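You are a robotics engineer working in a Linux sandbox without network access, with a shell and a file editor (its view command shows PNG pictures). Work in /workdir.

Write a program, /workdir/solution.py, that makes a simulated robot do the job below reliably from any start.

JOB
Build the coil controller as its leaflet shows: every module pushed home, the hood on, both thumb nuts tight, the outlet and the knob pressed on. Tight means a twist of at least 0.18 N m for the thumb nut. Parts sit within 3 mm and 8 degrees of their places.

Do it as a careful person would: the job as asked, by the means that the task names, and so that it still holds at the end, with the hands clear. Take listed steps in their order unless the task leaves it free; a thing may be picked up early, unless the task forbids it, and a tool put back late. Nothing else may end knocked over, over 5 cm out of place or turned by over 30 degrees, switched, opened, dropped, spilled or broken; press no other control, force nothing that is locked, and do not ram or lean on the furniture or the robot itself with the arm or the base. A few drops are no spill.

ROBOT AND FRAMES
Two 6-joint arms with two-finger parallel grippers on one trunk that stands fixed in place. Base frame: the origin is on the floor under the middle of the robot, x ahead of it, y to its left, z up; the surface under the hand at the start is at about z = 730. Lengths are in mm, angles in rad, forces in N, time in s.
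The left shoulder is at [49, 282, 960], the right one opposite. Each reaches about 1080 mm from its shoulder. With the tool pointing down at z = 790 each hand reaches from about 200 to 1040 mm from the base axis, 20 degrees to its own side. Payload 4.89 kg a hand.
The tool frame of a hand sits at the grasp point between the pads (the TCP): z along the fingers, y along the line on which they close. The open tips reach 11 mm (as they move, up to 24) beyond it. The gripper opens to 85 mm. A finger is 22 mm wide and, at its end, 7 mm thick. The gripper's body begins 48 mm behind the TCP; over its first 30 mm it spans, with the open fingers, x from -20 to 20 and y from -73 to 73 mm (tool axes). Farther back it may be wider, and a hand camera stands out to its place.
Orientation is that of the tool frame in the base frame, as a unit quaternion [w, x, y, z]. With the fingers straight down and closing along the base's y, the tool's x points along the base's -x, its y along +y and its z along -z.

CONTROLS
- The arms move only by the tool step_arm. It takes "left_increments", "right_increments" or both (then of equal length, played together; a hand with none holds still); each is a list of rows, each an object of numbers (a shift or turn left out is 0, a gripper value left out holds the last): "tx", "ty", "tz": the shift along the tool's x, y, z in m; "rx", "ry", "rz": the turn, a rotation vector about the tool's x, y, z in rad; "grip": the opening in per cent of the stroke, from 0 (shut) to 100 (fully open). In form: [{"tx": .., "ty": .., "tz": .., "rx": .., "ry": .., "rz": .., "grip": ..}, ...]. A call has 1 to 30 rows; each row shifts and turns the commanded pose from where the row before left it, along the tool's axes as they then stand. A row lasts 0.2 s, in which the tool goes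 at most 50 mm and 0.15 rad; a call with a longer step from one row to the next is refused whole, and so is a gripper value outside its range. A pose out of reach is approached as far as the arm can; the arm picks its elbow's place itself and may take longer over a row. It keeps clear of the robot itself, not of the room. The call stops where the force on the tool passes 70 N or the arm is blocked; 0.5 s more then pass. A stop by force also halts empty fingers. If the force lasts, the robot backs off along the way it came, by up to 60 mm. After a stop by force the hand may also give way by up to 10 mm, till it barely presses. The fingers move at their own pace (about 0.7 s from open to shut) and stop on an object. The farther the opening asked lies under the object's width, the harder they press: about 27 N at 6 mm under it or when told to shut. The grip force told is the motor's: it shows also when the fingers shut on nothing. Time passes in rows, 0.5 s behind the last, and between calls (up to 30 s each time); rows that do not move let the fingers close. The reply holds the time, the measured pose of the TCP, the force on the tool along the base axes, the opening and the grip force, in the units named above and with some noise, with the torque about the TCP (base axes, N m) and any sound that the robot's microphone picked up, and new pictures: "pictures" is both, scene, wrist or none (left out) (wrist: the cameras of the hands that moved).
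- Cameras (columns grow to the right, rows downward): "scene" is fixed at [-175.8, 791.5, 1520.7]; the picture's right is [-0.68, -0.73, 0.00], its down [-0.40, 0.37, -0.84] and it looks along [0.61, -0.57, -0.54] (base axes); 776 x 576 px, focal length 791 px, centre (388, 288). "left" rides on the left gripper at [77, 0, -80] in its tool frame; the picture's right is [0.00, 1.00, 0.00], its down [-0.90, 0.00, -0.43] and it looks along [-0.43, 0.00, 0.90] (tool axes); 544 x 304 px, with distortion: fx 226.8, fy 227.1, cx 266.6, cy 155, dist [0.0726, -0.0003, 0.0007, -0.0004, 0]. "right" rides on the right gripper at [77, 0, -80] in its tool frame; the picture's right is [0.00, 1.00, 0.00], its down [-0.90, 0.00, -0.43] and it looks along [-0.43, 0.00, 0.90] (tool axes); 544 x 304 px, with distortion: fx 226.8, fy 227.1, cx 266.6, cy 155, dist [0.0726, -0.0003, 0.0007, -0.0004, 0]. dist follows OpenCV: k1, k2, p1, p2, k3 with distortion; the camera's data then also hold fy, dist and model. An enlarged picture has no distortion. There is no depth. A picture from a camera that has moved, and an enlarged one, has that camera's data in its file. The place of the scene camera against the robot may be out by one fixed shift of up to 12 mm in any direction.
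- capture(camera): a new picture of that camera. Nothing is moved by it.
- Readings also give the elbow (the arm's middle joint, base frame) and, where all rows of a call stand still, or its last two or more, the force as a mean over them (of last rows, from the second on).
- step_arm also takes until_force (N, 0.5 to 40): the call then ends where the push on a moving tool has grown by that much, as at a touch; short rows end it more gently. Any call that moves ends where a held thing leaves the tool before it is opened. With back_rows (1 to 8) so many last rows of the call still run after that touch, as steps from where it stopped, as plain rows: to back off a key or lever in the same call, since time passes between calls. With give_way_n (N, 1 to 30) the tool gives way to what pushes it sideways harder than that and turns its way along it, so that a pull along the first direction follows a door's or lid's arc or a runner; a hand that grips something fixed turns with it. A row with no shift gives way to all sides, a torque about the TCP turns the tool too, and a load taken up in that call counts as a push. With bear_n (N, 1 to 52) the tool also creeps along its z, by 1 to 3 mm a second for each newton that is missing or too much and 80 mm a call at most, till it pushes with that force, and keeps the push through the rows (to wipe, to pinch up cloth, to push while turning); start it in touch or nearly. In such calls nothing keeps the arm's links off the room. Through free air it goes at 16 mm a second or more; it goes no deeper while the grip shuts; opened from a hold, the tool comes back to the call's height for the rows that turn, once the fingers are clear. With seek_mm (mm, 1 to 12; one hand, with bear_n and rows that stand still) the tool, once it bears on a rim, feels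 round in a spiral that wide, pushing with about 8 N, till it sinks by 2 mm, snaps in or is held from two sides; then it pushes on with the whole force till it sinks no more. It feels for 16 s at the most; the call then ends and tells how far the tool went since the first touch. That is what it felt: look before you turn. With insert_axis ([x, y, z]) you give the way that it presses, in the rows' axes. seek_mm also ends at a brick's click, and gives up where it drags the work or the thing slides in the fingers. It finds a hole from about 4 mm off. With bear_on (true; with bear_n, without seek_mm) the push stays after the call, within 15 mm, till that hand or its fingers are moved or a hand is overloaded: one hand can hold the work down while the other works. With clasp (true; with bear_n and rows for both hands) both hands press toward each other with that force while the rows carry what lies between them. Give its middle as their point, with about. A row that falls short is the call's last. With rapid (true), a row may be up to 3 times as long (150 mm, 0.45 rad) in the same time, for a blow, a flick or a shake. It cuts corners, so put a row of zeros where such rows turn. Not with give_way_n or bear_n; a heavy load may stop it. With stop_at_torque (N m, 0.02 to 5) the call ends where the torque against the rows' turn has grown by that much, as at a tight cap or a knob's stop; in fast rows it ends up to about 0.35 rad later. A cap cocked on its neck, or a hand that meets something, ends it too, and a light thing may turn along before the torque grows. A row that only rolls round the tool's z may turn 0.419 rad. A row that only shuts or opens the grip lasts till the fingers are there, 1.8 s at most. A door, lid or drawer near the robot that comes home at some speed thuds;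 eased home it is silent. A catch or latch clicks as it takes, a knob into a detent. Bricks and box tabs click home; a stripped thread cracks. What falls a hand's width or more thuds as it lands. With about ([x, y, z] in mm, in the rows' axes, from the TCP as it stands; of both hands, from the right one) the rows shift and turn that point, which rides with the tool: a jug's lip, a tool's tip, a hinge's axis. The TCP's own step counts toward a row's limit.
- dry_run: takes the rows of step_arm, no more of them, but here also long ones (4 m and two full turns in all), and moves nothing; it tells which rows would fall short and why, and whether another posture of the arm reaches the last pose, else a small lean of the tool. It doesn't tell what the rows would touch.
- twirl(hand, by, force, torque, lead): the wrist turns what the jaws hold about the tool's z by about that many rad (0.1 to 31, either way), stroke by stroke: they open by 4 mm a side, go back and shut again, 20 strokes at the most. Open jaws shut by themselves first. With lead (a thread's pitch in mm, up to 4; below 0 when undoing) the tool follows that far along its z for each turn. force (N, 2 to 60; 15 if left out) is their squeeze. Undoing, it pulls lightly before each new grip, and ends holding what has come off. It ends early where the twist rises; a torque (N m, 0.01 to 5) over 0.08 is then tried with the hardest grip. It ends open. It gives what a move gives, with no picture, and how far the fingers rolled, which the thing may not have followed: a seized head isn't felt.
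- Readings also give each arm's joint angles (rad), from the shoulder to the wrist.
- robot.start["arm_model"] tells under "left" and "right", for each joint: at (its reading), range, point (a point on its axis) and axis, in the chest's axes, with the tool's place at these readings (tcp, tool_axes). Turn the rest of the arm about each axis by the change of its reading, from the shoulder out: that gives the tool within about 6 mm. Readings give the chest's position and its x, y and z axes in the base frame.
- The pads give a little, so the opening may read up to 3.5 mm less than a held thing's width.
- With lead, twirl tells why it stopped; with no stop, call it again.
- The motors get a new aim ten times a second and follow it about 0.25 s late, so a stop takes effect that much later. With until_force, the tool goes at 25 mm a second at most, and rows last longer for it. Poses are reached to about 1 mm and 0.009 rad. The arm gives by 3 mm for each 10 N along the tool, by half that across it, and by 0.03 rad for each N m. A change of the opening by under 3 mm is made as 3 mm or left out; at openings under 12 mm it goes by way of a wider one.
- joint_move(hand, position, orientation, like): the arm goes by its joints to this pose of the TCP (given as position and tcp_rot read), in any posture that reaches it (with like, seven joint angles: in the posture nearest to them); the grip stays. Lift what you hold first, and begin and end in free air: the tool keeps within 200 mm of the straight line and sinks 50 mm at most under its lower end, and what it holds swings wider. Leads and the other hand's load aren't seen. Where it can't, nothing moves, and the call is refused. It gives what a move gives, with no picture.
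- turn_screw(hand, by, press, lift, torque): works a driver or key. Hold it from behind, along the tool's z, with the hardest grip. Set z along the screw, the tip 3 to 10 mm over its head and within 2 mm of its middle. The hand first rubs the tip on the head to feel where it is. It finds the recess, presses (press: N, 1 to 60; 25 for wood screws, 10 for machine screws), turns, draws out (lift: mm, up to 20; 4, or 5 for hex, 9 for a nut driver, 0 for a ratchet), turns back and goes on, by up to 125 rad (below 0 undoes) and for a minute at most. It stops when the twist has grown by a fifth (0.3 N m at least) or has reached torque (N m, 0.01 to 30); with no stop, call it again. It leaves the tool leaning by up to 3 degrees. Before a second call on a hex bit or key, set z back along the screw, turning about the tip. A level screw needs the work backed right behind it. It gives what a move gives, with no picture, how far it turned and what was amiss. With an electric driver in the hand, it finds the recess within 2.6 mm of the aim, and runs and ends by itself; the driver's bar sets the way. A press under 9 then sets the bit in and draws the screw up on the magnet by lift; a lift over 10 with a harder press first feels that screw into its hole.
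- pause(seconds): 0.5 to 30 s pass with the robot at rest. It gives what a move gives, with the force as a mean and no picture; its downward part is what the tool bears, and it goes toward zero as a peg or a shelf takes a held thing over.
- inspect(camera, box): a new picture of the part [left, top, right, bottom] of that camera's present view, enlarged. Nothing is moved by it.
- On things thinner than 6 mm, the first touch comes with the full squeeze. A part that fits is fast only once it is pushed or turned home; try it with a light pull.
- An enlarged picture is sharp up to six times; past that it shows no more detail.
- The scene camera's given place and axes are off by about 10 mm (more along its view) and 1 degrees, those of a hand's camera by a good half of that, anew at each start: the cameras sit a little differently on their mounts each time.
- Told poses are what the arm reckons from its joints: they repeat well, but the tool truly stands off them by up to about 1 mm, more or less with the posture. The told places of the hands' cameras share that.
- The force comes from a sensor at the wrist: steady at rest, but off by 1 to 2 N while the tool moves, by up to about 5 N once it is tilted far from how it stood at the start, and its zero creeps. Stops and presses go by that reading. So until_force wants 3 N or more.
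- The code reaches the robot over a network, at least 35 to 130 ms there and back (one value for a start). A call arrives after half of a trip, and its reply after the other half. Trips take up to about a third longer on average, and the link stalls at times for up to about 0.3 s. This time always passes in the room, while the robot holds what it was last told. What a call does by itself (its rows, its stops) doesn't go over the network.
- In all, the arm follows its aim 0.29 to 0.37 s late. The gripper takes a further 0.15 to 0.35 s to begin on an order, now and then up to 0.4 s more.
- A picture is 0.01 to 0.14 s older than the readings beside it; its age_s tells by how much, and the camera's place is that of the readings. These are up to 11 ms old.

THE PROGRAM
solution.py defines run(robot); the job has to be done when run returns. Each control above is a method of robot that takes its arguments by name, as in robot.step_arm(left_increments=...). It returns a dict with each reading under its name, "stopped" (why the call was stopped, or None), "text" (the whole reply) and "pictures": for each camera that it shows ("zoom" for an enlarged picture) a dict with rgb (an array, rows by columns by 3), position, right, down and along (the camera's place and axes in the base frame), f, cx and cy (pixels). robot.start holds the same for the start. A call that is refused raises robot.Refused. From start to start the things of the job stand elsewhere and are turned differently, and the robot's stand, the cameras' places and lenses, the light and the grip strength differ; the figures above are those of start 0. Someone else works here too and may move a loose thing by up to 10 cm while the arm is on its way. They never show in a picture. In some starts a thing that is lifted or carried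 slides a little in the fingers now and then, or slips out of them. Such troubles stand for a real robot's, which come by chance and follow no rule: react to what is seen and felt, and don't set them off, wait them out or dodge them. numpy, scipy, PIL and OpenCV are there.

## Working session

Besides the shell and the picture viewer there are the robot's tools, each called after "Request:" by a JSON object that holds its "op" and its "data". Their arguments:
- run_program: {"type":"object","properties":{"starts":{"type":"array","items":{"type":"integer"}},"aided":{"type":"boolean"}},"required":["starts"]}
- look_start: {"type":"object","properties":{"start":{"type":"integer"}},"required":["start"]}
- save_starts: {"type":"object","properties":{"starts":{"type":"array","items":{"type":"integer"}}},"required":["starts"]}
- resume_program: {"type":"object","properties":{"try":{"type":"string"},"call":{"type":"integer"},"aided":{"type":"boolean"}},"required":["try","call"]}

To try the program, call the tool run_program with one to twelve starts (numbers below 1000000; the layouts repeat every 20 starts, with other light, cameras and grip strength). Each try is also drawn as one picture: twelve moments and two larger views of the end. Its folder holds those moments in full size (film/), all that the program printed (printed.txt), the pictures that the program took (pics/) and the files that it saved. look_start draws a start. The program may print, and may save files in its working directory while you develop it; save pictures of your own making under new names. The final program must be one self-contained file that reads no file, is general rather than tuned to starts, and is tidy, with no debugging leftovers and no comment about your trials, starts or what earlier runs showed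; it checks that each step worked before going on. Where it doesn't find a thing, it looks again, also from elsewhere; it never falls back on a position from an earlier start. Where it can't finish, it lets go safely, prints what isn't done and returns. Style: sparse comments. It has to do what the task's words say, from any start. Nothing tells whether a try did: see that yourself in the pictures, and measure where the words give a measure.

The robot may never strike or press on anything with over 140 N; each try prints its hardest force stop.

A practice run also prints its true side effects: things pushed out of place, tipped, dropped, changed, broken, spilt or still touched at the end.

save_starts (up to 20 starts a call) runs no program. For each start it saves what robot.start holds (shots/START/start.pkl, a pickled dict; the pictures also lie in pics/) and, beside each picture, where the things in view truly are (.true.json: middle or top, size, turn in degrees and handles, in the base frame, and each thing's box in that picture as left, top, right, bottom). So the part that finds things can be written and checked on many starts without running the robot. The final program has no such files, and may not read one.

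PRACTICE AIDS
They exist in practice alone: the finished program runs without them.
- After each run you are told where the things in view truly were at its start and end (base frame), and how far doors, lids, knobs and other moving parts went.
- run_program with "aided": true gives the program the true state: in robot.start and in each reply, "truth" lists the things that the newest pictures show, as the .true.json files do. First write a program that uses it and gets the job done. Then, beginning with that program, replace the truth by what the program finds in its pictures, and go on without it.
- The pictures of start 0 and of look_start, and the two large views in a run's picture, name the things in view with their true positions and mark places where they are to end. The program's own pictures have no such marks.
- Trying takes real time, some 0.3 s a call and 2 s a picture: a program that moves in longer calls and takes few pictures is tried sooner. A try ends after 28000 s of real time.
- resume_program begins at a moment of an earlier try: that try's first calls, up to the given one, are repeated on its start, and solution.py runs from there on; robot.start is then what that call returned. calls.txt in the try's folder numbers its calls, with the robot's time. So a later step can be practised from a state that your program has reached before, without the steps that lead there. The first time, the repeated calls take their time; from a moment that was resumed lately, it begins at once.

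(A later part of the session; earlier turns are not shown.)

View /tmp/a.png

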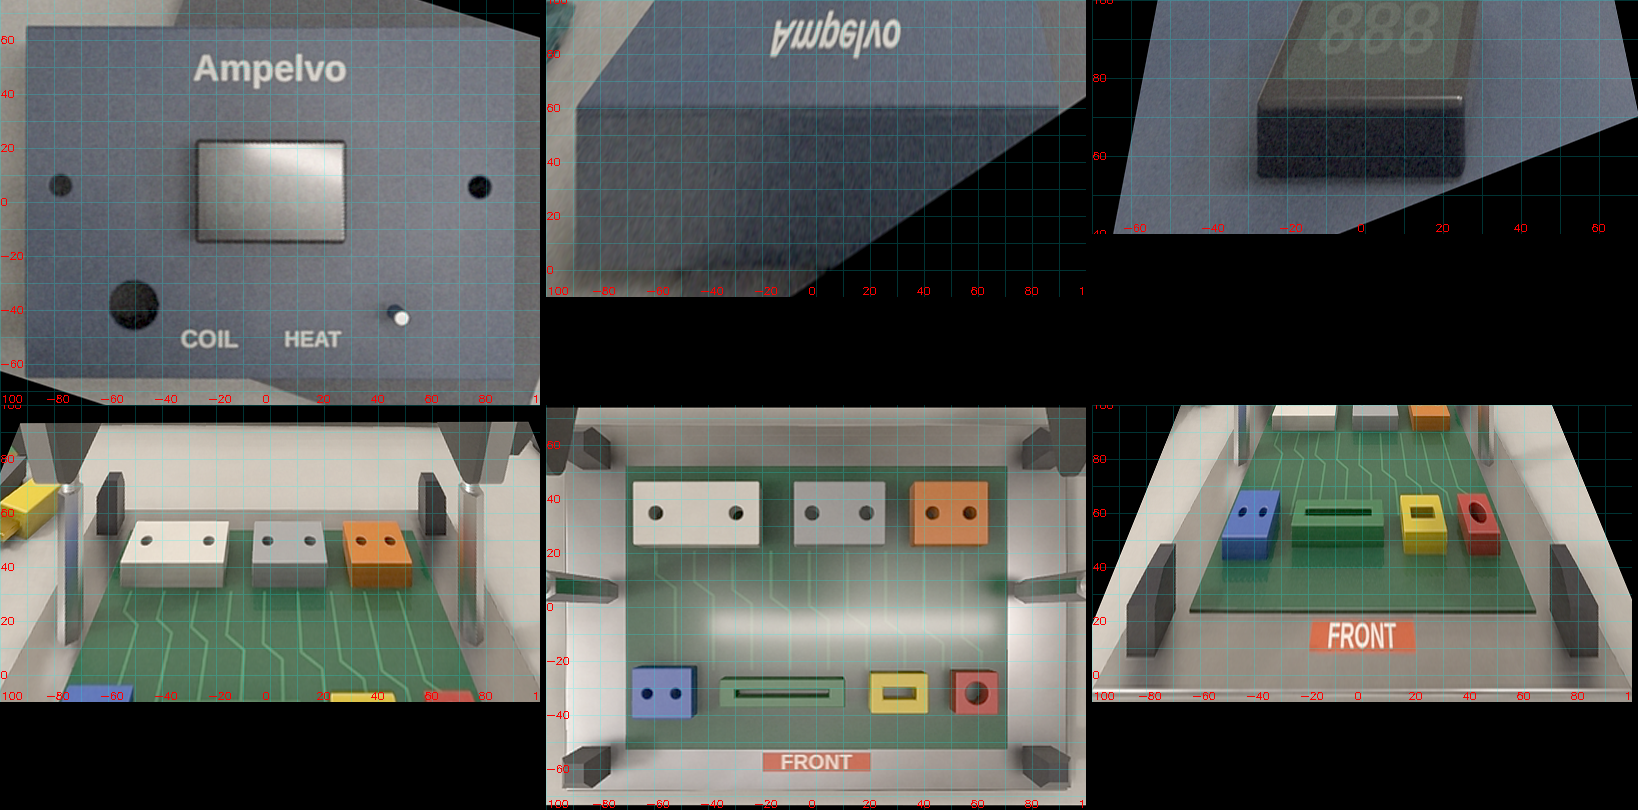

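```bash
cd /workdir; ls; ls src dev runs; cat src/a_geom.py
```

```text
dev
pics
runs
shots
solution.py
src
start0
truth.py
dev:
__pycache__
cal0.py
cal1.py
cal2.py
grip_geo.py
lib.py
mont.py
showlog.py
x.py
y.py

runs:
002_start4
003_start4
004_start4
005_start4
005_start5
006_start4
007_start4

src:
__pycache__
a_geom.py
b_vision.py
import itertools

import cv2
import numpy as np
from scipy.optimize import least_squares
from scipy.spatial.transform import Rotation

X, Y, Z = np.eye(3)


# ---------------------------------------------------------------- poses

def vec(*v):
    return np.array(v, float)


def norm(v):
    return float(np.linalg.norm(v))


def unit(v):
    return v / np.linalg.norm(v, axis=-1, keepdims=True)


def rot(v):
    return cv2.Rodrigues(np.array(v, float))[0]


def rotvec(R):
    return Rotation.from_matrix(R).as_rotvec()


def pose(p=(0, 0, 0), R=np.eye(3)):
    T = np.eye(4)
    T[:3, :3], T[:3, 3] = R, p
    return T


def shift(x=0.0, y=0.0, z=0.0):
    return pose((x, y, z))


def turn(v):
    return pose(R=rot(v))


def inv(T):
    return pose(-T[:3, :3].T @ T[:3, 3], T[:3, :3].T)


def apply(T, points):
    return np.asarray(points) @ T[:3, :3].T + T[:3, 3]


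def twist(T):
    return np.r_[T[:3, 3], rotvec(T[:3, :3])]


def untwist(d):
    return pose(d[:3], rot(d[3:]))


def between(A, B, t):
    R = A[:3, :3] @ rot(t * rotvec(A[:3, :3].T @ B[:3, :3]))
    return pose(A[:3, 3] + t * (B[:3, 3] - A[:3, 3]), R)


def heading(v):
    return float(np.arctan2(v[1], v[0]))


def angle(a, b):
    return float(np.arccos(np.clip(unit(a) @ unit(b), -1, 1)))


def wrap(a):
    return (a + np.pi) % (2 * np.pi) - np.pi


def frame(z, y):
    """Axes with this z, and a y as near as can be to the given one."""
    z = unit(z)
    x = unit(np.cross(y, z))
    return np.c_[x, np.cross(z, x), z]


# ---------------------------------------------------------------- shapes

class Shape:
    """Boxes and upright cylinders, with points along the edges that a camera can see."""

    def __init__(self, step=2.0):
        self.step = step
        self.boxes, self.cylinders, self.sides = [], [], []
        self.points, self.tangents, self.tags = np.zeros((0, 3)), np.zeros((0, 3)), np.zeros(0, int)

    def add(self, points, tangents, tag):
        self.points = np.r_[self.points, points]
        self.tangents = np.r_[self.tangents, np.broadcast_to(tangents, points.shape)]
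        self.tags = np.r_[self.tags, np.full(len(points), tag)]
        return self

    def line(self, a, b, tag=0):
        a, b = vec(*a), vec(*b)
        n = max(1, int(norm(b - a) / self.step))
        trim = min(0.4, 1.2 / norm(b - a))
        t = np.linspace(trim, 1 - trim, n) if n > 1 else vec(0.5)
        return self.add(a + t[:, None] * (b - a), unit(b - a), tag)

    def rect(self, x, y, w, d, z, tag=0):
        c = [(x + i * w / 2, y + j * d / 2, z) for i, j in ((-1, -1), (1, -1), (1, 1), (-1, 1))]
        for k in range(4):
            self.line(c[k - 1], c[k], tag)
        return self

    def ring(self, x, y, r, z, tag=0):
        a = np.linspace(0, 2 * np.pi, max(12, int(2 * np.pi * r / self.step)), endpoint=False)
        c, s = np.cos(a), np.sin(a)
        return self.add(np.c_[x + r * c, y + r * s, z + 0 * a], np.c_[-s, c, 0 * a], tag)

    def box(self, x, y, w, d, z0, z1, tag=0, edges=True):
        self.boxes.append((vec(x, y, (z0 + z1) / 2), vec(w, d, z1 - z0) / 2))
        if edges:
            self.rect(x, y, w, d, z0, tag).rect(x, y, w, d, z1, tag)
            for i, j in itertools.product((-w / 2, w / 2), (-d / 2, d / 2)):
                self.line((x + i, y + j, z0), (x + i, y + j, z1), tag)
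        return self

    def cylinder(self, x, y, r, z0, z1, tag=0, edges=True, rims=(True, True)):
        self.cylinders.append((vec(x, y, (z0 + z1) / 2), r, (z1 - z0) / 2))
        if edges:
            self.sides.append((x, y, r, np.linspace(z0 + 1.2, z1 - 1.2, max(2, int((z1 - z0) / self.step))), tag))
            for z in itertools.compress((z0, z1), rims):
                self.ring(x, y, r, z, tag)
        return self

    def hides(self, points, eye, margin=-0.08):
        """Which of the points have a solid between them and the eye."""
        ray = eye - points
        ray = np.where(np.abs(ray) < 1e-9, 1e-9, ray)
        hidden = np.zeros(len(points), bool)
        for c, h in self.boxes:
            a, b = (c - h - margin - points) / ray, (c + h + margin - points) / ray
            near, far = np.minimum(a, b).max(1), np.maximum(a, b).min(1)
            hidden |= (near < far) & (far > 0) & (near < 1)
        for c, r, h in self.cylinders:
            q = points - c
            aa = (ray[:, :2] ** 2).sum(1)
            mid = -(q[:, :2] * ray[:, :2]).sum(1) / aa
            square = mid ** 2 - ((q[:, :2] ** 2).sum(1) - (r + margin) ** 2) / aa
            root = np.sqrt(np.maximum(square, 0))
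            a, b = (-h - margin - q[:, 2]) / ray[:, 2], (h + margin - q[:, 2]) / ray[:, 2]
            near, far = np.maximum(mid - root, np.minimum(a, b)), np.minimum(mid + root, np.maximum(a, b))
            hidden |= (square > 0) & (near < far) & (far > 0) & (near < 1)
        return hidden

    def edges(self, eye):
        points, tangents, tags = [self.points], [self.tangents], [self.tags]
        for x, y, r, zs, tag in self.sides:
            d = eye[:2] - (x, y)
            if norm(d) > 1.5 * r:
                for a in heading(d) + vec(-1, 1) * np.arccos(r / norm(d)):
                    points.append(np.c_[x + r * np.cos(a) + 0 * zs, y + r * np.sin(a) + 0 * zs, zs])
                    tangents.append(np.tile(Z, (len(zs), 1)))
                    tags.append(np.full(len(zs), tag))
        points, tangents, tags = (np.concatenate(v) for v in (points, tangents, tags))
        seen = ~self.hides(points, eye)
        return points[seen], tangents[seen], tags[seen]

    def distance(self, points):
        d = np.full(len(points), 1e6)
        for c, h in self.boxes:
            q = np.abs(points - c) - h
            d = np.minimum(d, np.linalg.norm(np.maximum(q, 0), axis=1) + np.minimum(q.max(1), 0))
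        for c, r, h in self.cylinders:
            q = np.c_[np.linalg.norm((points - c)[:, :2], axis=1) - r, np.abs(points[:, 2] - c[2]) - h]
            d = np.minimum(d, np.linalg.norm(np.maximum(q, 0), axis=1) + np.minimum(q.max(1), 0))
        return d

    def skin(self, step):
        """Points all over the surface."""
        def spread(h):
            return np.linspace(-h, h, int(np.ceil(2 * h / step)) + 1)
        out = []
        for c, h in self.boxes:
            g = np.stack(np.meshgrid(*map(spread, h)), -1).reshape(-1, 3)
            out.append(c + g[np.isclose(np.abs(g), h).any(1)])
        for c, r, h in self.cylinders:
            for radius in np.linspace(r, 0, int(np.ceil(r / step)) + 1):
                a = np.linspace(0, 2 * np.pi, max(8, int(2 * np.pi * radius / step)), endpoint=False)
                for z in spread(h) if radius == r else (-h, h):
                    out.append(c + np.c_[radius * np.cos(a), radius * np.sin(a), z + 0 * a])
        return np.concatenate(out)
```

```bash
cd /workdir; cat src/b_vision.py; cat dev/lib.py; cat dev/y.py; cat dev/showlog.py; cat truth.py
```

```text
# ---------------------------------------------------------------- pictures

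MOUNT = pose((77, 0, -80.5), frame(vec(-0.4305, 0, 0.9026), vec(-0.9026, 0, -0.4305)))
BINS = 8


def tip(gap):
    """How far the finger tips reach beyond the TCP."""
    return float(np.interp(gap, (0, 15, 28, 40, 55, 70, 85), (24.2, 24.2, 23.5, 22.3, 19.7, 16.1, 10.6)))


def gripper(gap, shut=None):
    """The hand as solids; with shut, also the room that the fingers sweep to get there."""
    shut = gap if shut is None else shut
    g, t, s = gap / 2, tip(gap), Shape()
    for side in (-1, 1):
        for half, y0, y1, z0, z1 in ((11, shut / 2, g + 7, t - 38, tip(shut)), (11, g + 7, g + 13.5, t - 40, t - 6),
                                     (14, g - 2, g + 32, t - 56, t - 39), (20, 0, 55 + g / 2.4, -70, t - 56)):
            s.box(0, side * (y0 + y1) / 2, 2 * half, y1 - y0, z0, z1, edges=False)
    s.box(0, 0, 40, 148, -100, -62, edges=False).box(-44, 0, 28, 36, -130, -76, edges=False)
    return s.cylinder(0, 0, 42, -260, -86, edges=False).box(80, 0, 44, 44, -125, -76, edges=False)


def fingers(gap):
    """The part of the hand that its own camera sees."""
    g, t, s = gap / 2, tip(gap), Shape()
    for side in (-1, 1):
        for half, y0, y1, z0, z1 in ((11, g, g + 7, t - 38, t), (11, g + 7, g + 14, t - 40, t - 5),
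                                     (15, g - 1, g + 33, t - 70, t - 38)):
            s.box(0, side * (y0 + y1) / 2, 2 * half, y1 - y0, z0, z1, edges=False)
    return s


class View:
    """An undistorted picture from a hand's camera."""

    def __init__(self, rgb, focal, centre, tool, hand, gap):
        self.rgb, self.focal, self.centre, self.tool, self.hand = rgb, focal, centre, tool, hand
        self.size = vec(rgb.shape[1], rgb.shape[0])
        self.blockers = [(fingers(gap), tool)]
        self.smooth = cv2.GaussianBlur(rgb.astype(np.float32), (0, 0), 0.9)
        gx, gy = (cv2.Sobel(self.smooth, -1, *d, scale=1 / 8) for d in ((1, 0), (0, 1)))
        self.tensor = np.dstack([(gx * gx).sum(2), (gx * gy).sum(2), (gy * gy).sum(2)])
        self.grain = max(0.5, float(np.sqrt(np.percentile(self.tensor[..., 0] + self.tensor[..., 2], 35))))
        self.maps = {}

    @property
    def camera(self):
        return self.tool @ self.hand.mount

    @property
    def eye(self):
        return self.camera[:3, 3]

    def project(self, points, camera=None):
        q = apply(inv(self.camera if camera is None else camera), points)
        return q[..., :2] / np.maximum(q[..., 2:], 1e-3) * self.focal + self.centre

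    def at_height(self, uv, z):
        q = (np.asarray(uv, float) - self.centre) / self.focal
        ray = np.concatenate([q, np.ones_like(q[..., :1])], -1) @ self.camera[:3, :3].T
        return self.eye + ray * (z - self.eye[2]) / np.minimum(ray[..., 2:], -1e-3)

    def scale(self, point):
        """Pixels to a millimetre at this point."""
        return self.focal / max(apply(inv(self.camera), point)[2], 1.0)

    def shows(self, points, others=(), border=4):
        uv = self.project(points)
        seen = (uv > border).all(1) & (uv < self.size - 1 - border).all(1)
        for shape, T in (*self.blockers, *others):
            if seen.any():
                back = inv(T)
                seen[seen] = ~shape.hides(apply(back, points[seen]), apply(back, self.eye), 0.0)
        return seen

    def outline(self, shape, T, others=()):
        """The edge points of a shape in view: where on the shape, where in the picture, normals and tags."""
        points, tangents, tags = shape.edges(apply(inv(T), self.eye))
        world = apply(T, points)
        uv = self.project(world)
        along = self.project(apply(T, points + 0.1 * tangents)) - uv
        seen = self.shows(world, others) & (np.linalg.norm(along, axis=1) > 0.025 * self.scale(T[:3, 3]))
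        along = unit(along[seen])
        return points[seen], uv[seen], np.c_[-along[:, 1], along[:, 0]], tags[seen]

    def sure(self, strength):
        """From 0 to 1: how surely a gradient is an edge and not grain."""
        return strength ** 2 / (strength ** 2 + (1.2 + 1.6 * self.grain) ** 2)

    def edge_near(self, uv, normals, reach):
        """Distance along each normal to the best edge within reach, and how sure that edge is."""
        steps = np.arange(-np.ceil(reach) - 1, np.ceil(reach) + 2)
        nx, ny = normals[:, :1], normals[:, 1:]
        J = 0
        for k in (-2, 0, 2):
            x, y = uv[:, :1] + steps * nx + k * ny, uv[:, 1:] + steps * ny - k * nx
            J = J + cv2.remap(self.tensor, x.astype(np.float32), y.astype(np.float32), cv2.INTER_LINEAR) / 3
        across = np.maximum(J[..., 0] * nx ** 2 + 2 * J[..., 1] * nx * ny + J[..., 2] * ny ** 2, 0)
        g = np.sqrt(across)
        clean = np.maximum(g - np.sqrt(np.maximum(J[..., 0] + J[..., 2] - across, 0)), 0)[:, 1:-1]
        clean *= (g[:, 1:-1] >= g[:, 2:]) & (g[:, 1:-1] > g[:, :-2])
        worth = self.sure(clean) * (1 + 0.25 * np.log1p(clean)) * np.exp(-0.5 * (steps[1:-1] / (0.8 * reach)) ** 2)
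        i, k = np.arange(len(uv)), np.argmax(worth, 1)
        a, b, c = g[i, k], g[i, k + 1], g[i, k + 2]
        return steps[k + 1] + np.clip(0.5 * (a - c) / np.minimum(a - 2 * b + c, -1e-6), -1, 1), self.sure(clean[i, k])

    def edge_maps(self, slack):
        """For each edge direction: how near every pixel is to such an edge."""
        if slack not in self.maps:
            J, maps = self.tensor, []
            x, y = np.meshgrid(*(np.arange(n, dtype=np.float32) for n in self.size.astype(int)))
            for a in np.arange(BINS) * np.pi / BINS:
                c, s = np.float32(np.cos(a)), np.float32(np.sin(a))
                across = np.maximum(J[..., 0] * c * c + 2 * J[..., 1] * c * s + J[..., 2] * s * s, 0)
                g = np.sqrt(across)
                clean = np.maximum(g - np.sqrt(np.maximum(J[..., 0] + J[..., 2] - across, 0)), 0)
                for k in (-1, 1):
                    clean *= g >= cv2.remap(g, x + k * c, y + k * s, cv2.INTER_LINEAR)
                wide = cv2.dilate(self.sure(clean).astype(np.float32),
                                  cv2.getStructuringElement(cv2.MORPH_ELLIPSE, (2 * slack + 1,) * 2))
                wide = cv2.GaussianBlur(wide, (0, 0), 0.3 + 0.5 * slack)
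                maps.append(wide - 0.5 * cv2.blur(wide, (25, 25)))
            self.maps[slack] = maps
        return self.maps[slack]

    def votes(self, uv, normals, reach, slack):
        """The edge support of these points for every shift of them within reach."""
        if (slack, reach) not in self.maps:
            self.maps[slack, reach] = [np.pad(m, reach) for m in self.edge_maps(slack)]
        maps, side = self.maps[slack, reach], 2 * reach + 1
        bins = np.round(np.arctan2(normals[:, 1], normals[:, 0]) / np.pi * BINS).astype(int) % BINS
        total = np.zeros((side, side), np.float32)
        for (x, y), k in zip(np.round(uv).astype(int), bins):
            total += maps[k][y:y + side, x:x + side]
        return total / max(len(uv), 1)

    def best_shift(self, uv, normals, reach, slack):
        total = self.votes(uv, normals, reach, slack)
        y, x = np.unravel_index(np.argmax(total), total.shape)
        return vec(x, y) - reach, float(total[y, x])

    def colours(self, points):
        x, y = np.round(self.project(points)).astype(int).T
        return self.smooth[np.clip(y, 0, int(self.size[1]) - 1), np.clip(x, 0, int(self.size[0]) - 1)]


# ---------------------------------------------------------------- fitting shapes to pictures

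def snap(shape, T, view, reach, slack=2, others=(), level=False):
    """Slides the shape across the view, or level, to where its edges fit best."""
    points, uv, normals, _ = view.outline(shape, T, others)
    if len(points) < 8:
        return T, 0.0
    middle = apply(T, points.mean(0))
    move, score = view.best_shift(uv, normals, int(np.clip(np.ceil(reach * view.scale(middle) / 8) * 8, 8, 96)), slack)
    if level:
        return shift(*(view.at_height(view.project(middle) + move, middle[2]) - middle)) @ T, score
    return shift(*(view.camera[:3, :2] @ move / view.scale(middle))) @ T, score


def edge_rows(shape, T, view, reach, others=(), carrier=None):
    """For each edge point: its miss in pixels, how that changes with a twist of T, and a weight."""
    points, uv, normals, _ = view.outline(shape, T, others)
    if not len(points):
        return np.zeros(0), np.zeros((0, 6)), np.zeros(0), np.zeros(0)
    reach = max(2.0, reach * view.scale(T[:3, 3]))
    miss, weight = view.edge_near(uv, normals, reach)
    local = inv(view.camera) @ T
    q = apply(local, points)
    g = np.c_[normals, -(normals * q[:, :2]).sum(1) / q[:, 2]] * view.focal / q[:, 2:]
    g = g @ local[:3, :3]
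    return miss, np.c_[g, np.cross(points, g)], weight, np.full(len(miss), max(0.8, reach / 3))


def robust_step(miss, J, weight, width, stiffness, pull):
    step = np.zeros(J.shape[1])
    for k in (2, 1, 1, 1, 1):
        w = weight / (1 + ((miss - J @ step) / (k * width)) ** 2) ** 2 / (4 * width ** 2)
        step = np.linalg.solve(J.T @ (J * w[:, None]) + stiffness, J.T @ (w * miss) + stiffness @ pull)
    return step


def fit(shape, T, views, reaches=(2.5, 1.5, 1.0, 0.6, 0.4), loose=(5, 5, 5, 0.2, 0.2, 0.2), prior=None, others=()):
    """Draws the shape's edges onto those in the pictures; loose is how far it may leave the prior, in its own axes."""
    prior = T if prior is None else prior
    stiffness = np.diag(1 / np.array(loose, float) ** 2)
    for reach in reaches:
        rows = [np.concatenate(c) for c in zip(*(edge_rows(shape, T, v, reach, others) for v in views))]
        T = T @ untwist(robust_step(*rows, stiffness, twist(inv(T) @ prior)))
    return T


def support(shape, T, views, others=(), tag=None, slack=0.45):
    """The share of the shape's edge points in view that lie on an edge."""
    total, count = 0.0, 0
    for view in views:
        _, uv, normals, tags = view.outline(shape, T, others)
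        if tag is not None:
            uv, normals = uv[tags == tag], normals[tags == tag]
        if len(uv):
            width = max(1.0, slack * view.scale(T[:3, 3]))
            miss, weight = view.edge_near(uv, normals, max(2.0, 1.5 * width))
            total, count = total + (weight * np.exp(-0.5 * (miss / width) ** 2)).sum(), count + len(uv)
    return total / (count + 4)


def solve_mount(shape, T, views):
    """The camera's mount and the shape's pose that best explain views from several sides."""
    hand, seen = views[0].hand, []
    for view in views:
        P = snap(shape, snap(shape, T, view, 22, 3)[0], view, 4)[0]
        P = fit(shape, P, [view], (3, 2, 2, 1.5, 1, 1, 0.6, 0.5), (10, 10, 10, 0.03, 0.03, 0.03))
        if support(shape, P, [view]) > 0.45:
            miss, J, weight, width = edge_rows(shape, P, view, 0.5)
            w = weight / (1 + (miss / width) ** 2) ** 2
            spread = np.linalg.inv(J.T @ (J * w[:, None]) + 1e-3 * np.eye(6))
            spread += np.diag(vec(0.2, 0.2, 0.2, 0.001, 0.001, 0.001) ** 2)
            seen.append((view.tool, inv(view.camera) @ P, np.linalg.cholesky(np.linalg.inv(spread)).T))

    def misses(x):
        mount, P = MOUNT @ untwist(x[:6]), T @ untwist(x[6:])
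        rows = [root @ twist(inv(tool @ mount @ local) @ P) for tool, local, root in seen]
        return np.concatenate(rows + [x / (6, 6, 8, 0.012, 0.012, 0.012, 30, 30, 2, 0.003, 0.003, 0.1)])

    answer = least_squares(misses, np.zeros(12), loss='soft_l1', x_scale='jac')
    hand.mount = MOUNT @ untwist(answer.x[:6])
    return T @ untwist(answer.x[6:]), len(seen), float(np.sqrt(np.mean(answer.fun ** 2)))
import sys,glob,pickle,time,types
sys.path.insert(0,'/workdir/dev')
exec(compile(''.join(open(f).read()+'\n\n' for f in sorted(glob.glob('/workdir/src/*.py'))),'src','exec'))
from showlog import show
np.set_printoptions(suppress=True,precision=3,linewidth=170)
def H(): return types.SimpleNamespace(mount=MOUNT.copy())
def mkview(e,hand):
    p=e['pic']; R=frame(p['along'],p['down'])@MOUNT[:3,:3].T
    return View(p['rgb'],p['f'],vec(p['cx'],p['cy']),pose(e['p'],R),hand,e['gap'])
def overlay(view,*items,z=2,others=()):
    im=cv2.resize(view.rgb,None,fx=z,fy=z,interpolation=cv2.INTER_CUBIC)
    for shape,T in items:
        _,u,n,_=view.outline(shape,T,others)
        for (x,y),(a,b) in zip(u,n):
            f=lambda x,y:(int(((x+.5)*z-.5)*16),int(((y+.5)*z-.5)*16))
            cv2.line(im,f(x-b*.7,y+a*.7),f(x+b*.7,y-a*.7),(0,255,255),1,cv2.LINE_AA,4)
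    return im
def up(x,y,z,yaw): return pose((x,y,z),rot(np.radians(yaw)*Z))
def load(r): return pickle.load(open(glob.glob(f'/workdir/runs/{r}*/log.pkl')[0],'rb'))
def plane(view,T,xr,yr,s=3,grid=10,gamma=0.6):
    x,y=np.meshgrid(np.arange(*xr,1/s),np.arange(yr[1],yr[0],-1/s))
    u=view.project(apply(T,np.dstack([x,y,0*x]))).astype(np.float32)
    im=cv2.remap((255*(view.rgb/255.)**gamma).astype(np.uint8),u[...,0],u[...,1],cv2.INTER_CUBIC); o=im.copy()
    for v in range(-400,400,grid):
        a=int((v-xr[0])*s); b=int((yr[1]-v)*s)
        cv2.line(o,(a,0),(a,2000),(0,255,255),1); cv2.line(o,(0,b),(2000,b),(0,255,255),1)
    im=cv2.addWeighted(im,.8,o,.2,0)
    for v in range(-400,400,2*grid):
        cv2.putText(im,str(v),(int((v-xr[0])*s)-8,im.shape[0]-3),0,.35,(255,0,0)); cv2.putText(im,str(v),(0,int((yr[1]-v)*s)+3),0,.35,(255,0,0))
    return im
import sys,pickle,time; sys.path.insert(0,'/workdir/src')
from a_geom import *
np.set_printoptions(suppress=True,precision=3,linewidth=170)
DOWN=np.diag([-1.,1,-1])
def down(p,yaw=0,tilt=0): return pose(p,rot(yaw*Z)@rot(tilt*Y)@DOWN)
LOG=[]; F=open('log.txt','w')
def log(*a): print(*a,file=F,flush=True)
def save(): pickle.dump(LOG,open('log.pkl','wb'))
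class Arm:
    def __init__(s,robot,name):
        s.r=robot; s.n=name; s.take(robot.start); s.aim=s.T.copy()
    def take(s,o):
        s.o=o; q=o[s.n+'_tcp_rot']; s.T=pose(o[s.n+'_position'],Rotation.from_quat([*q[1:],q[0]]).as_matrix())
        s.f=np.array(o[s.n+'_force']); s.gap=o[s.n+'_finger_gap']; return o
    def rows(s,A,B,step=45):
        d=twist(inv(A)@B); n=int(max(1,np.ceil(norm(d[:3])/step),np.ceil(norm(d[3:])/0.14)))
        out=[]
        for i in range(n):
            d=twist(inv(between(A,B,i/n))@between(A,B,(i+1)/n)); d[:3]/=1000
            out.append(dict(zip(('tx','ty','tz','rx','ry','rz'),map(float,d))))
        return out
    def go(s,*way,grip=None,still=0,step=45,rel=False,**kw):
        A=s.aim if rel else s.T; rows=[]
        for B in way: rows+=s.rows(A,B,step); A=B
        if grip is not None: rows[0]['grip']=grip/85*100
        rows+=[{'tx':0.}]*still
        for k in range(0,len(rows),30):
            o=s.take(s.r.step_arm(**{s.n+'_increments':rows[k:k+30]},**kw))
            if o['stopped']: break
        s.aim=A
        log(s.n,'go',A[:3,3].round(1),'err',s.T[:3,3]-A[:3,3],rotvec(s.T[:3,:3]@A[:3,:3].T)*1000,o['stopped'],o['time_s'],s.f,s.gap)
        return o
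    def fine(s,T,n=1):
        for k in range(n): s.go(T,still=2)
    def grip(s,g):
        o=s.take(s.r.step_arm(**{s.n+'_increments':[{'grip':g/85*100},{'tx':0.},{'tx':0.}]}))
        log(s.n,'grip',g,'->',s.gap,o[s.n+'_gripper_force'],s.f,s.T[:3,3],o['time_s']); return o
    def zoom(s,target,width,tag=''):
        C=s.T@pose((77,0,-80.5),np.array([[0,1,0],[-.9022,0,-.4312],[-.4312,0,.9022]]).T)
        q=apply(inv(C),np.array(target,float)); u=q[:2]/q[2]; u=u*(1+0.0726*u@u)*226.8+[266.6,155]
        w=width/np.linalg.norm(q)*226.8/2; h=w*304/544
        box=[max(0,u[0]-w),max(0,u[1]-h),min(544,u[0]+w),min(304,u[1]+h)]
        o=s.r.inspect(camera=s.n,box=[int(round(b)) for b in box])
        LOG.append(dict(tag=tag,hand=s.n,p=s.T[:3,3],R=s.T[:3,:3],gap=s.gap,q=s.o[s.n+'_joint angles'],pic=o['pictures']['zoom'],box=box,truth=o.get('truth'),o={k:v for k,v in s.o.items() if k not in('pictures','truth')}))
        return o
def extra(o): return [l for l in o['text'].split('\n') if not l.startswith(('left_','right_','chest','time_s','left joints','right joints'))]
import sys,pickle
from PIL import Image, ImageDraw
def show(entries,out,cols=3,scale=1.0):
    ims=[Image.fromarray(e) if not isinstance(e,tuple) else Image.fromarray(e[0]) for e in entries]
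    ims=[i.resize((int(i.width*scale),int(i.height*scale)),Image.LANCZOS) for i in ims]
    w=max(i.width for i in ims); h=max(i.height for i in ims)
    W=Image.new('RGB',(w*cols,h*((len(ims)+cols-1)//cols)))
    for k,i in enumerate(ims):
        if isinstance(entries[k],tuple): ImageDraw.Draw(i).text((3,3),str(entries[k][1]),fill=(255,255,0))
        W.paste(i,((k%cols)*w,(k//cols)*h))
    W.save(out)
import json
def truth(s):
    d={}
    for c in ['scene','left','right']:
        for o in json.load(open(f'/workdir/shots/{s}/pics/000_{c}.true.json'))['things']:
            d[(o['name'],tuple(o['centre']))]=o
    return list(d.values())
```

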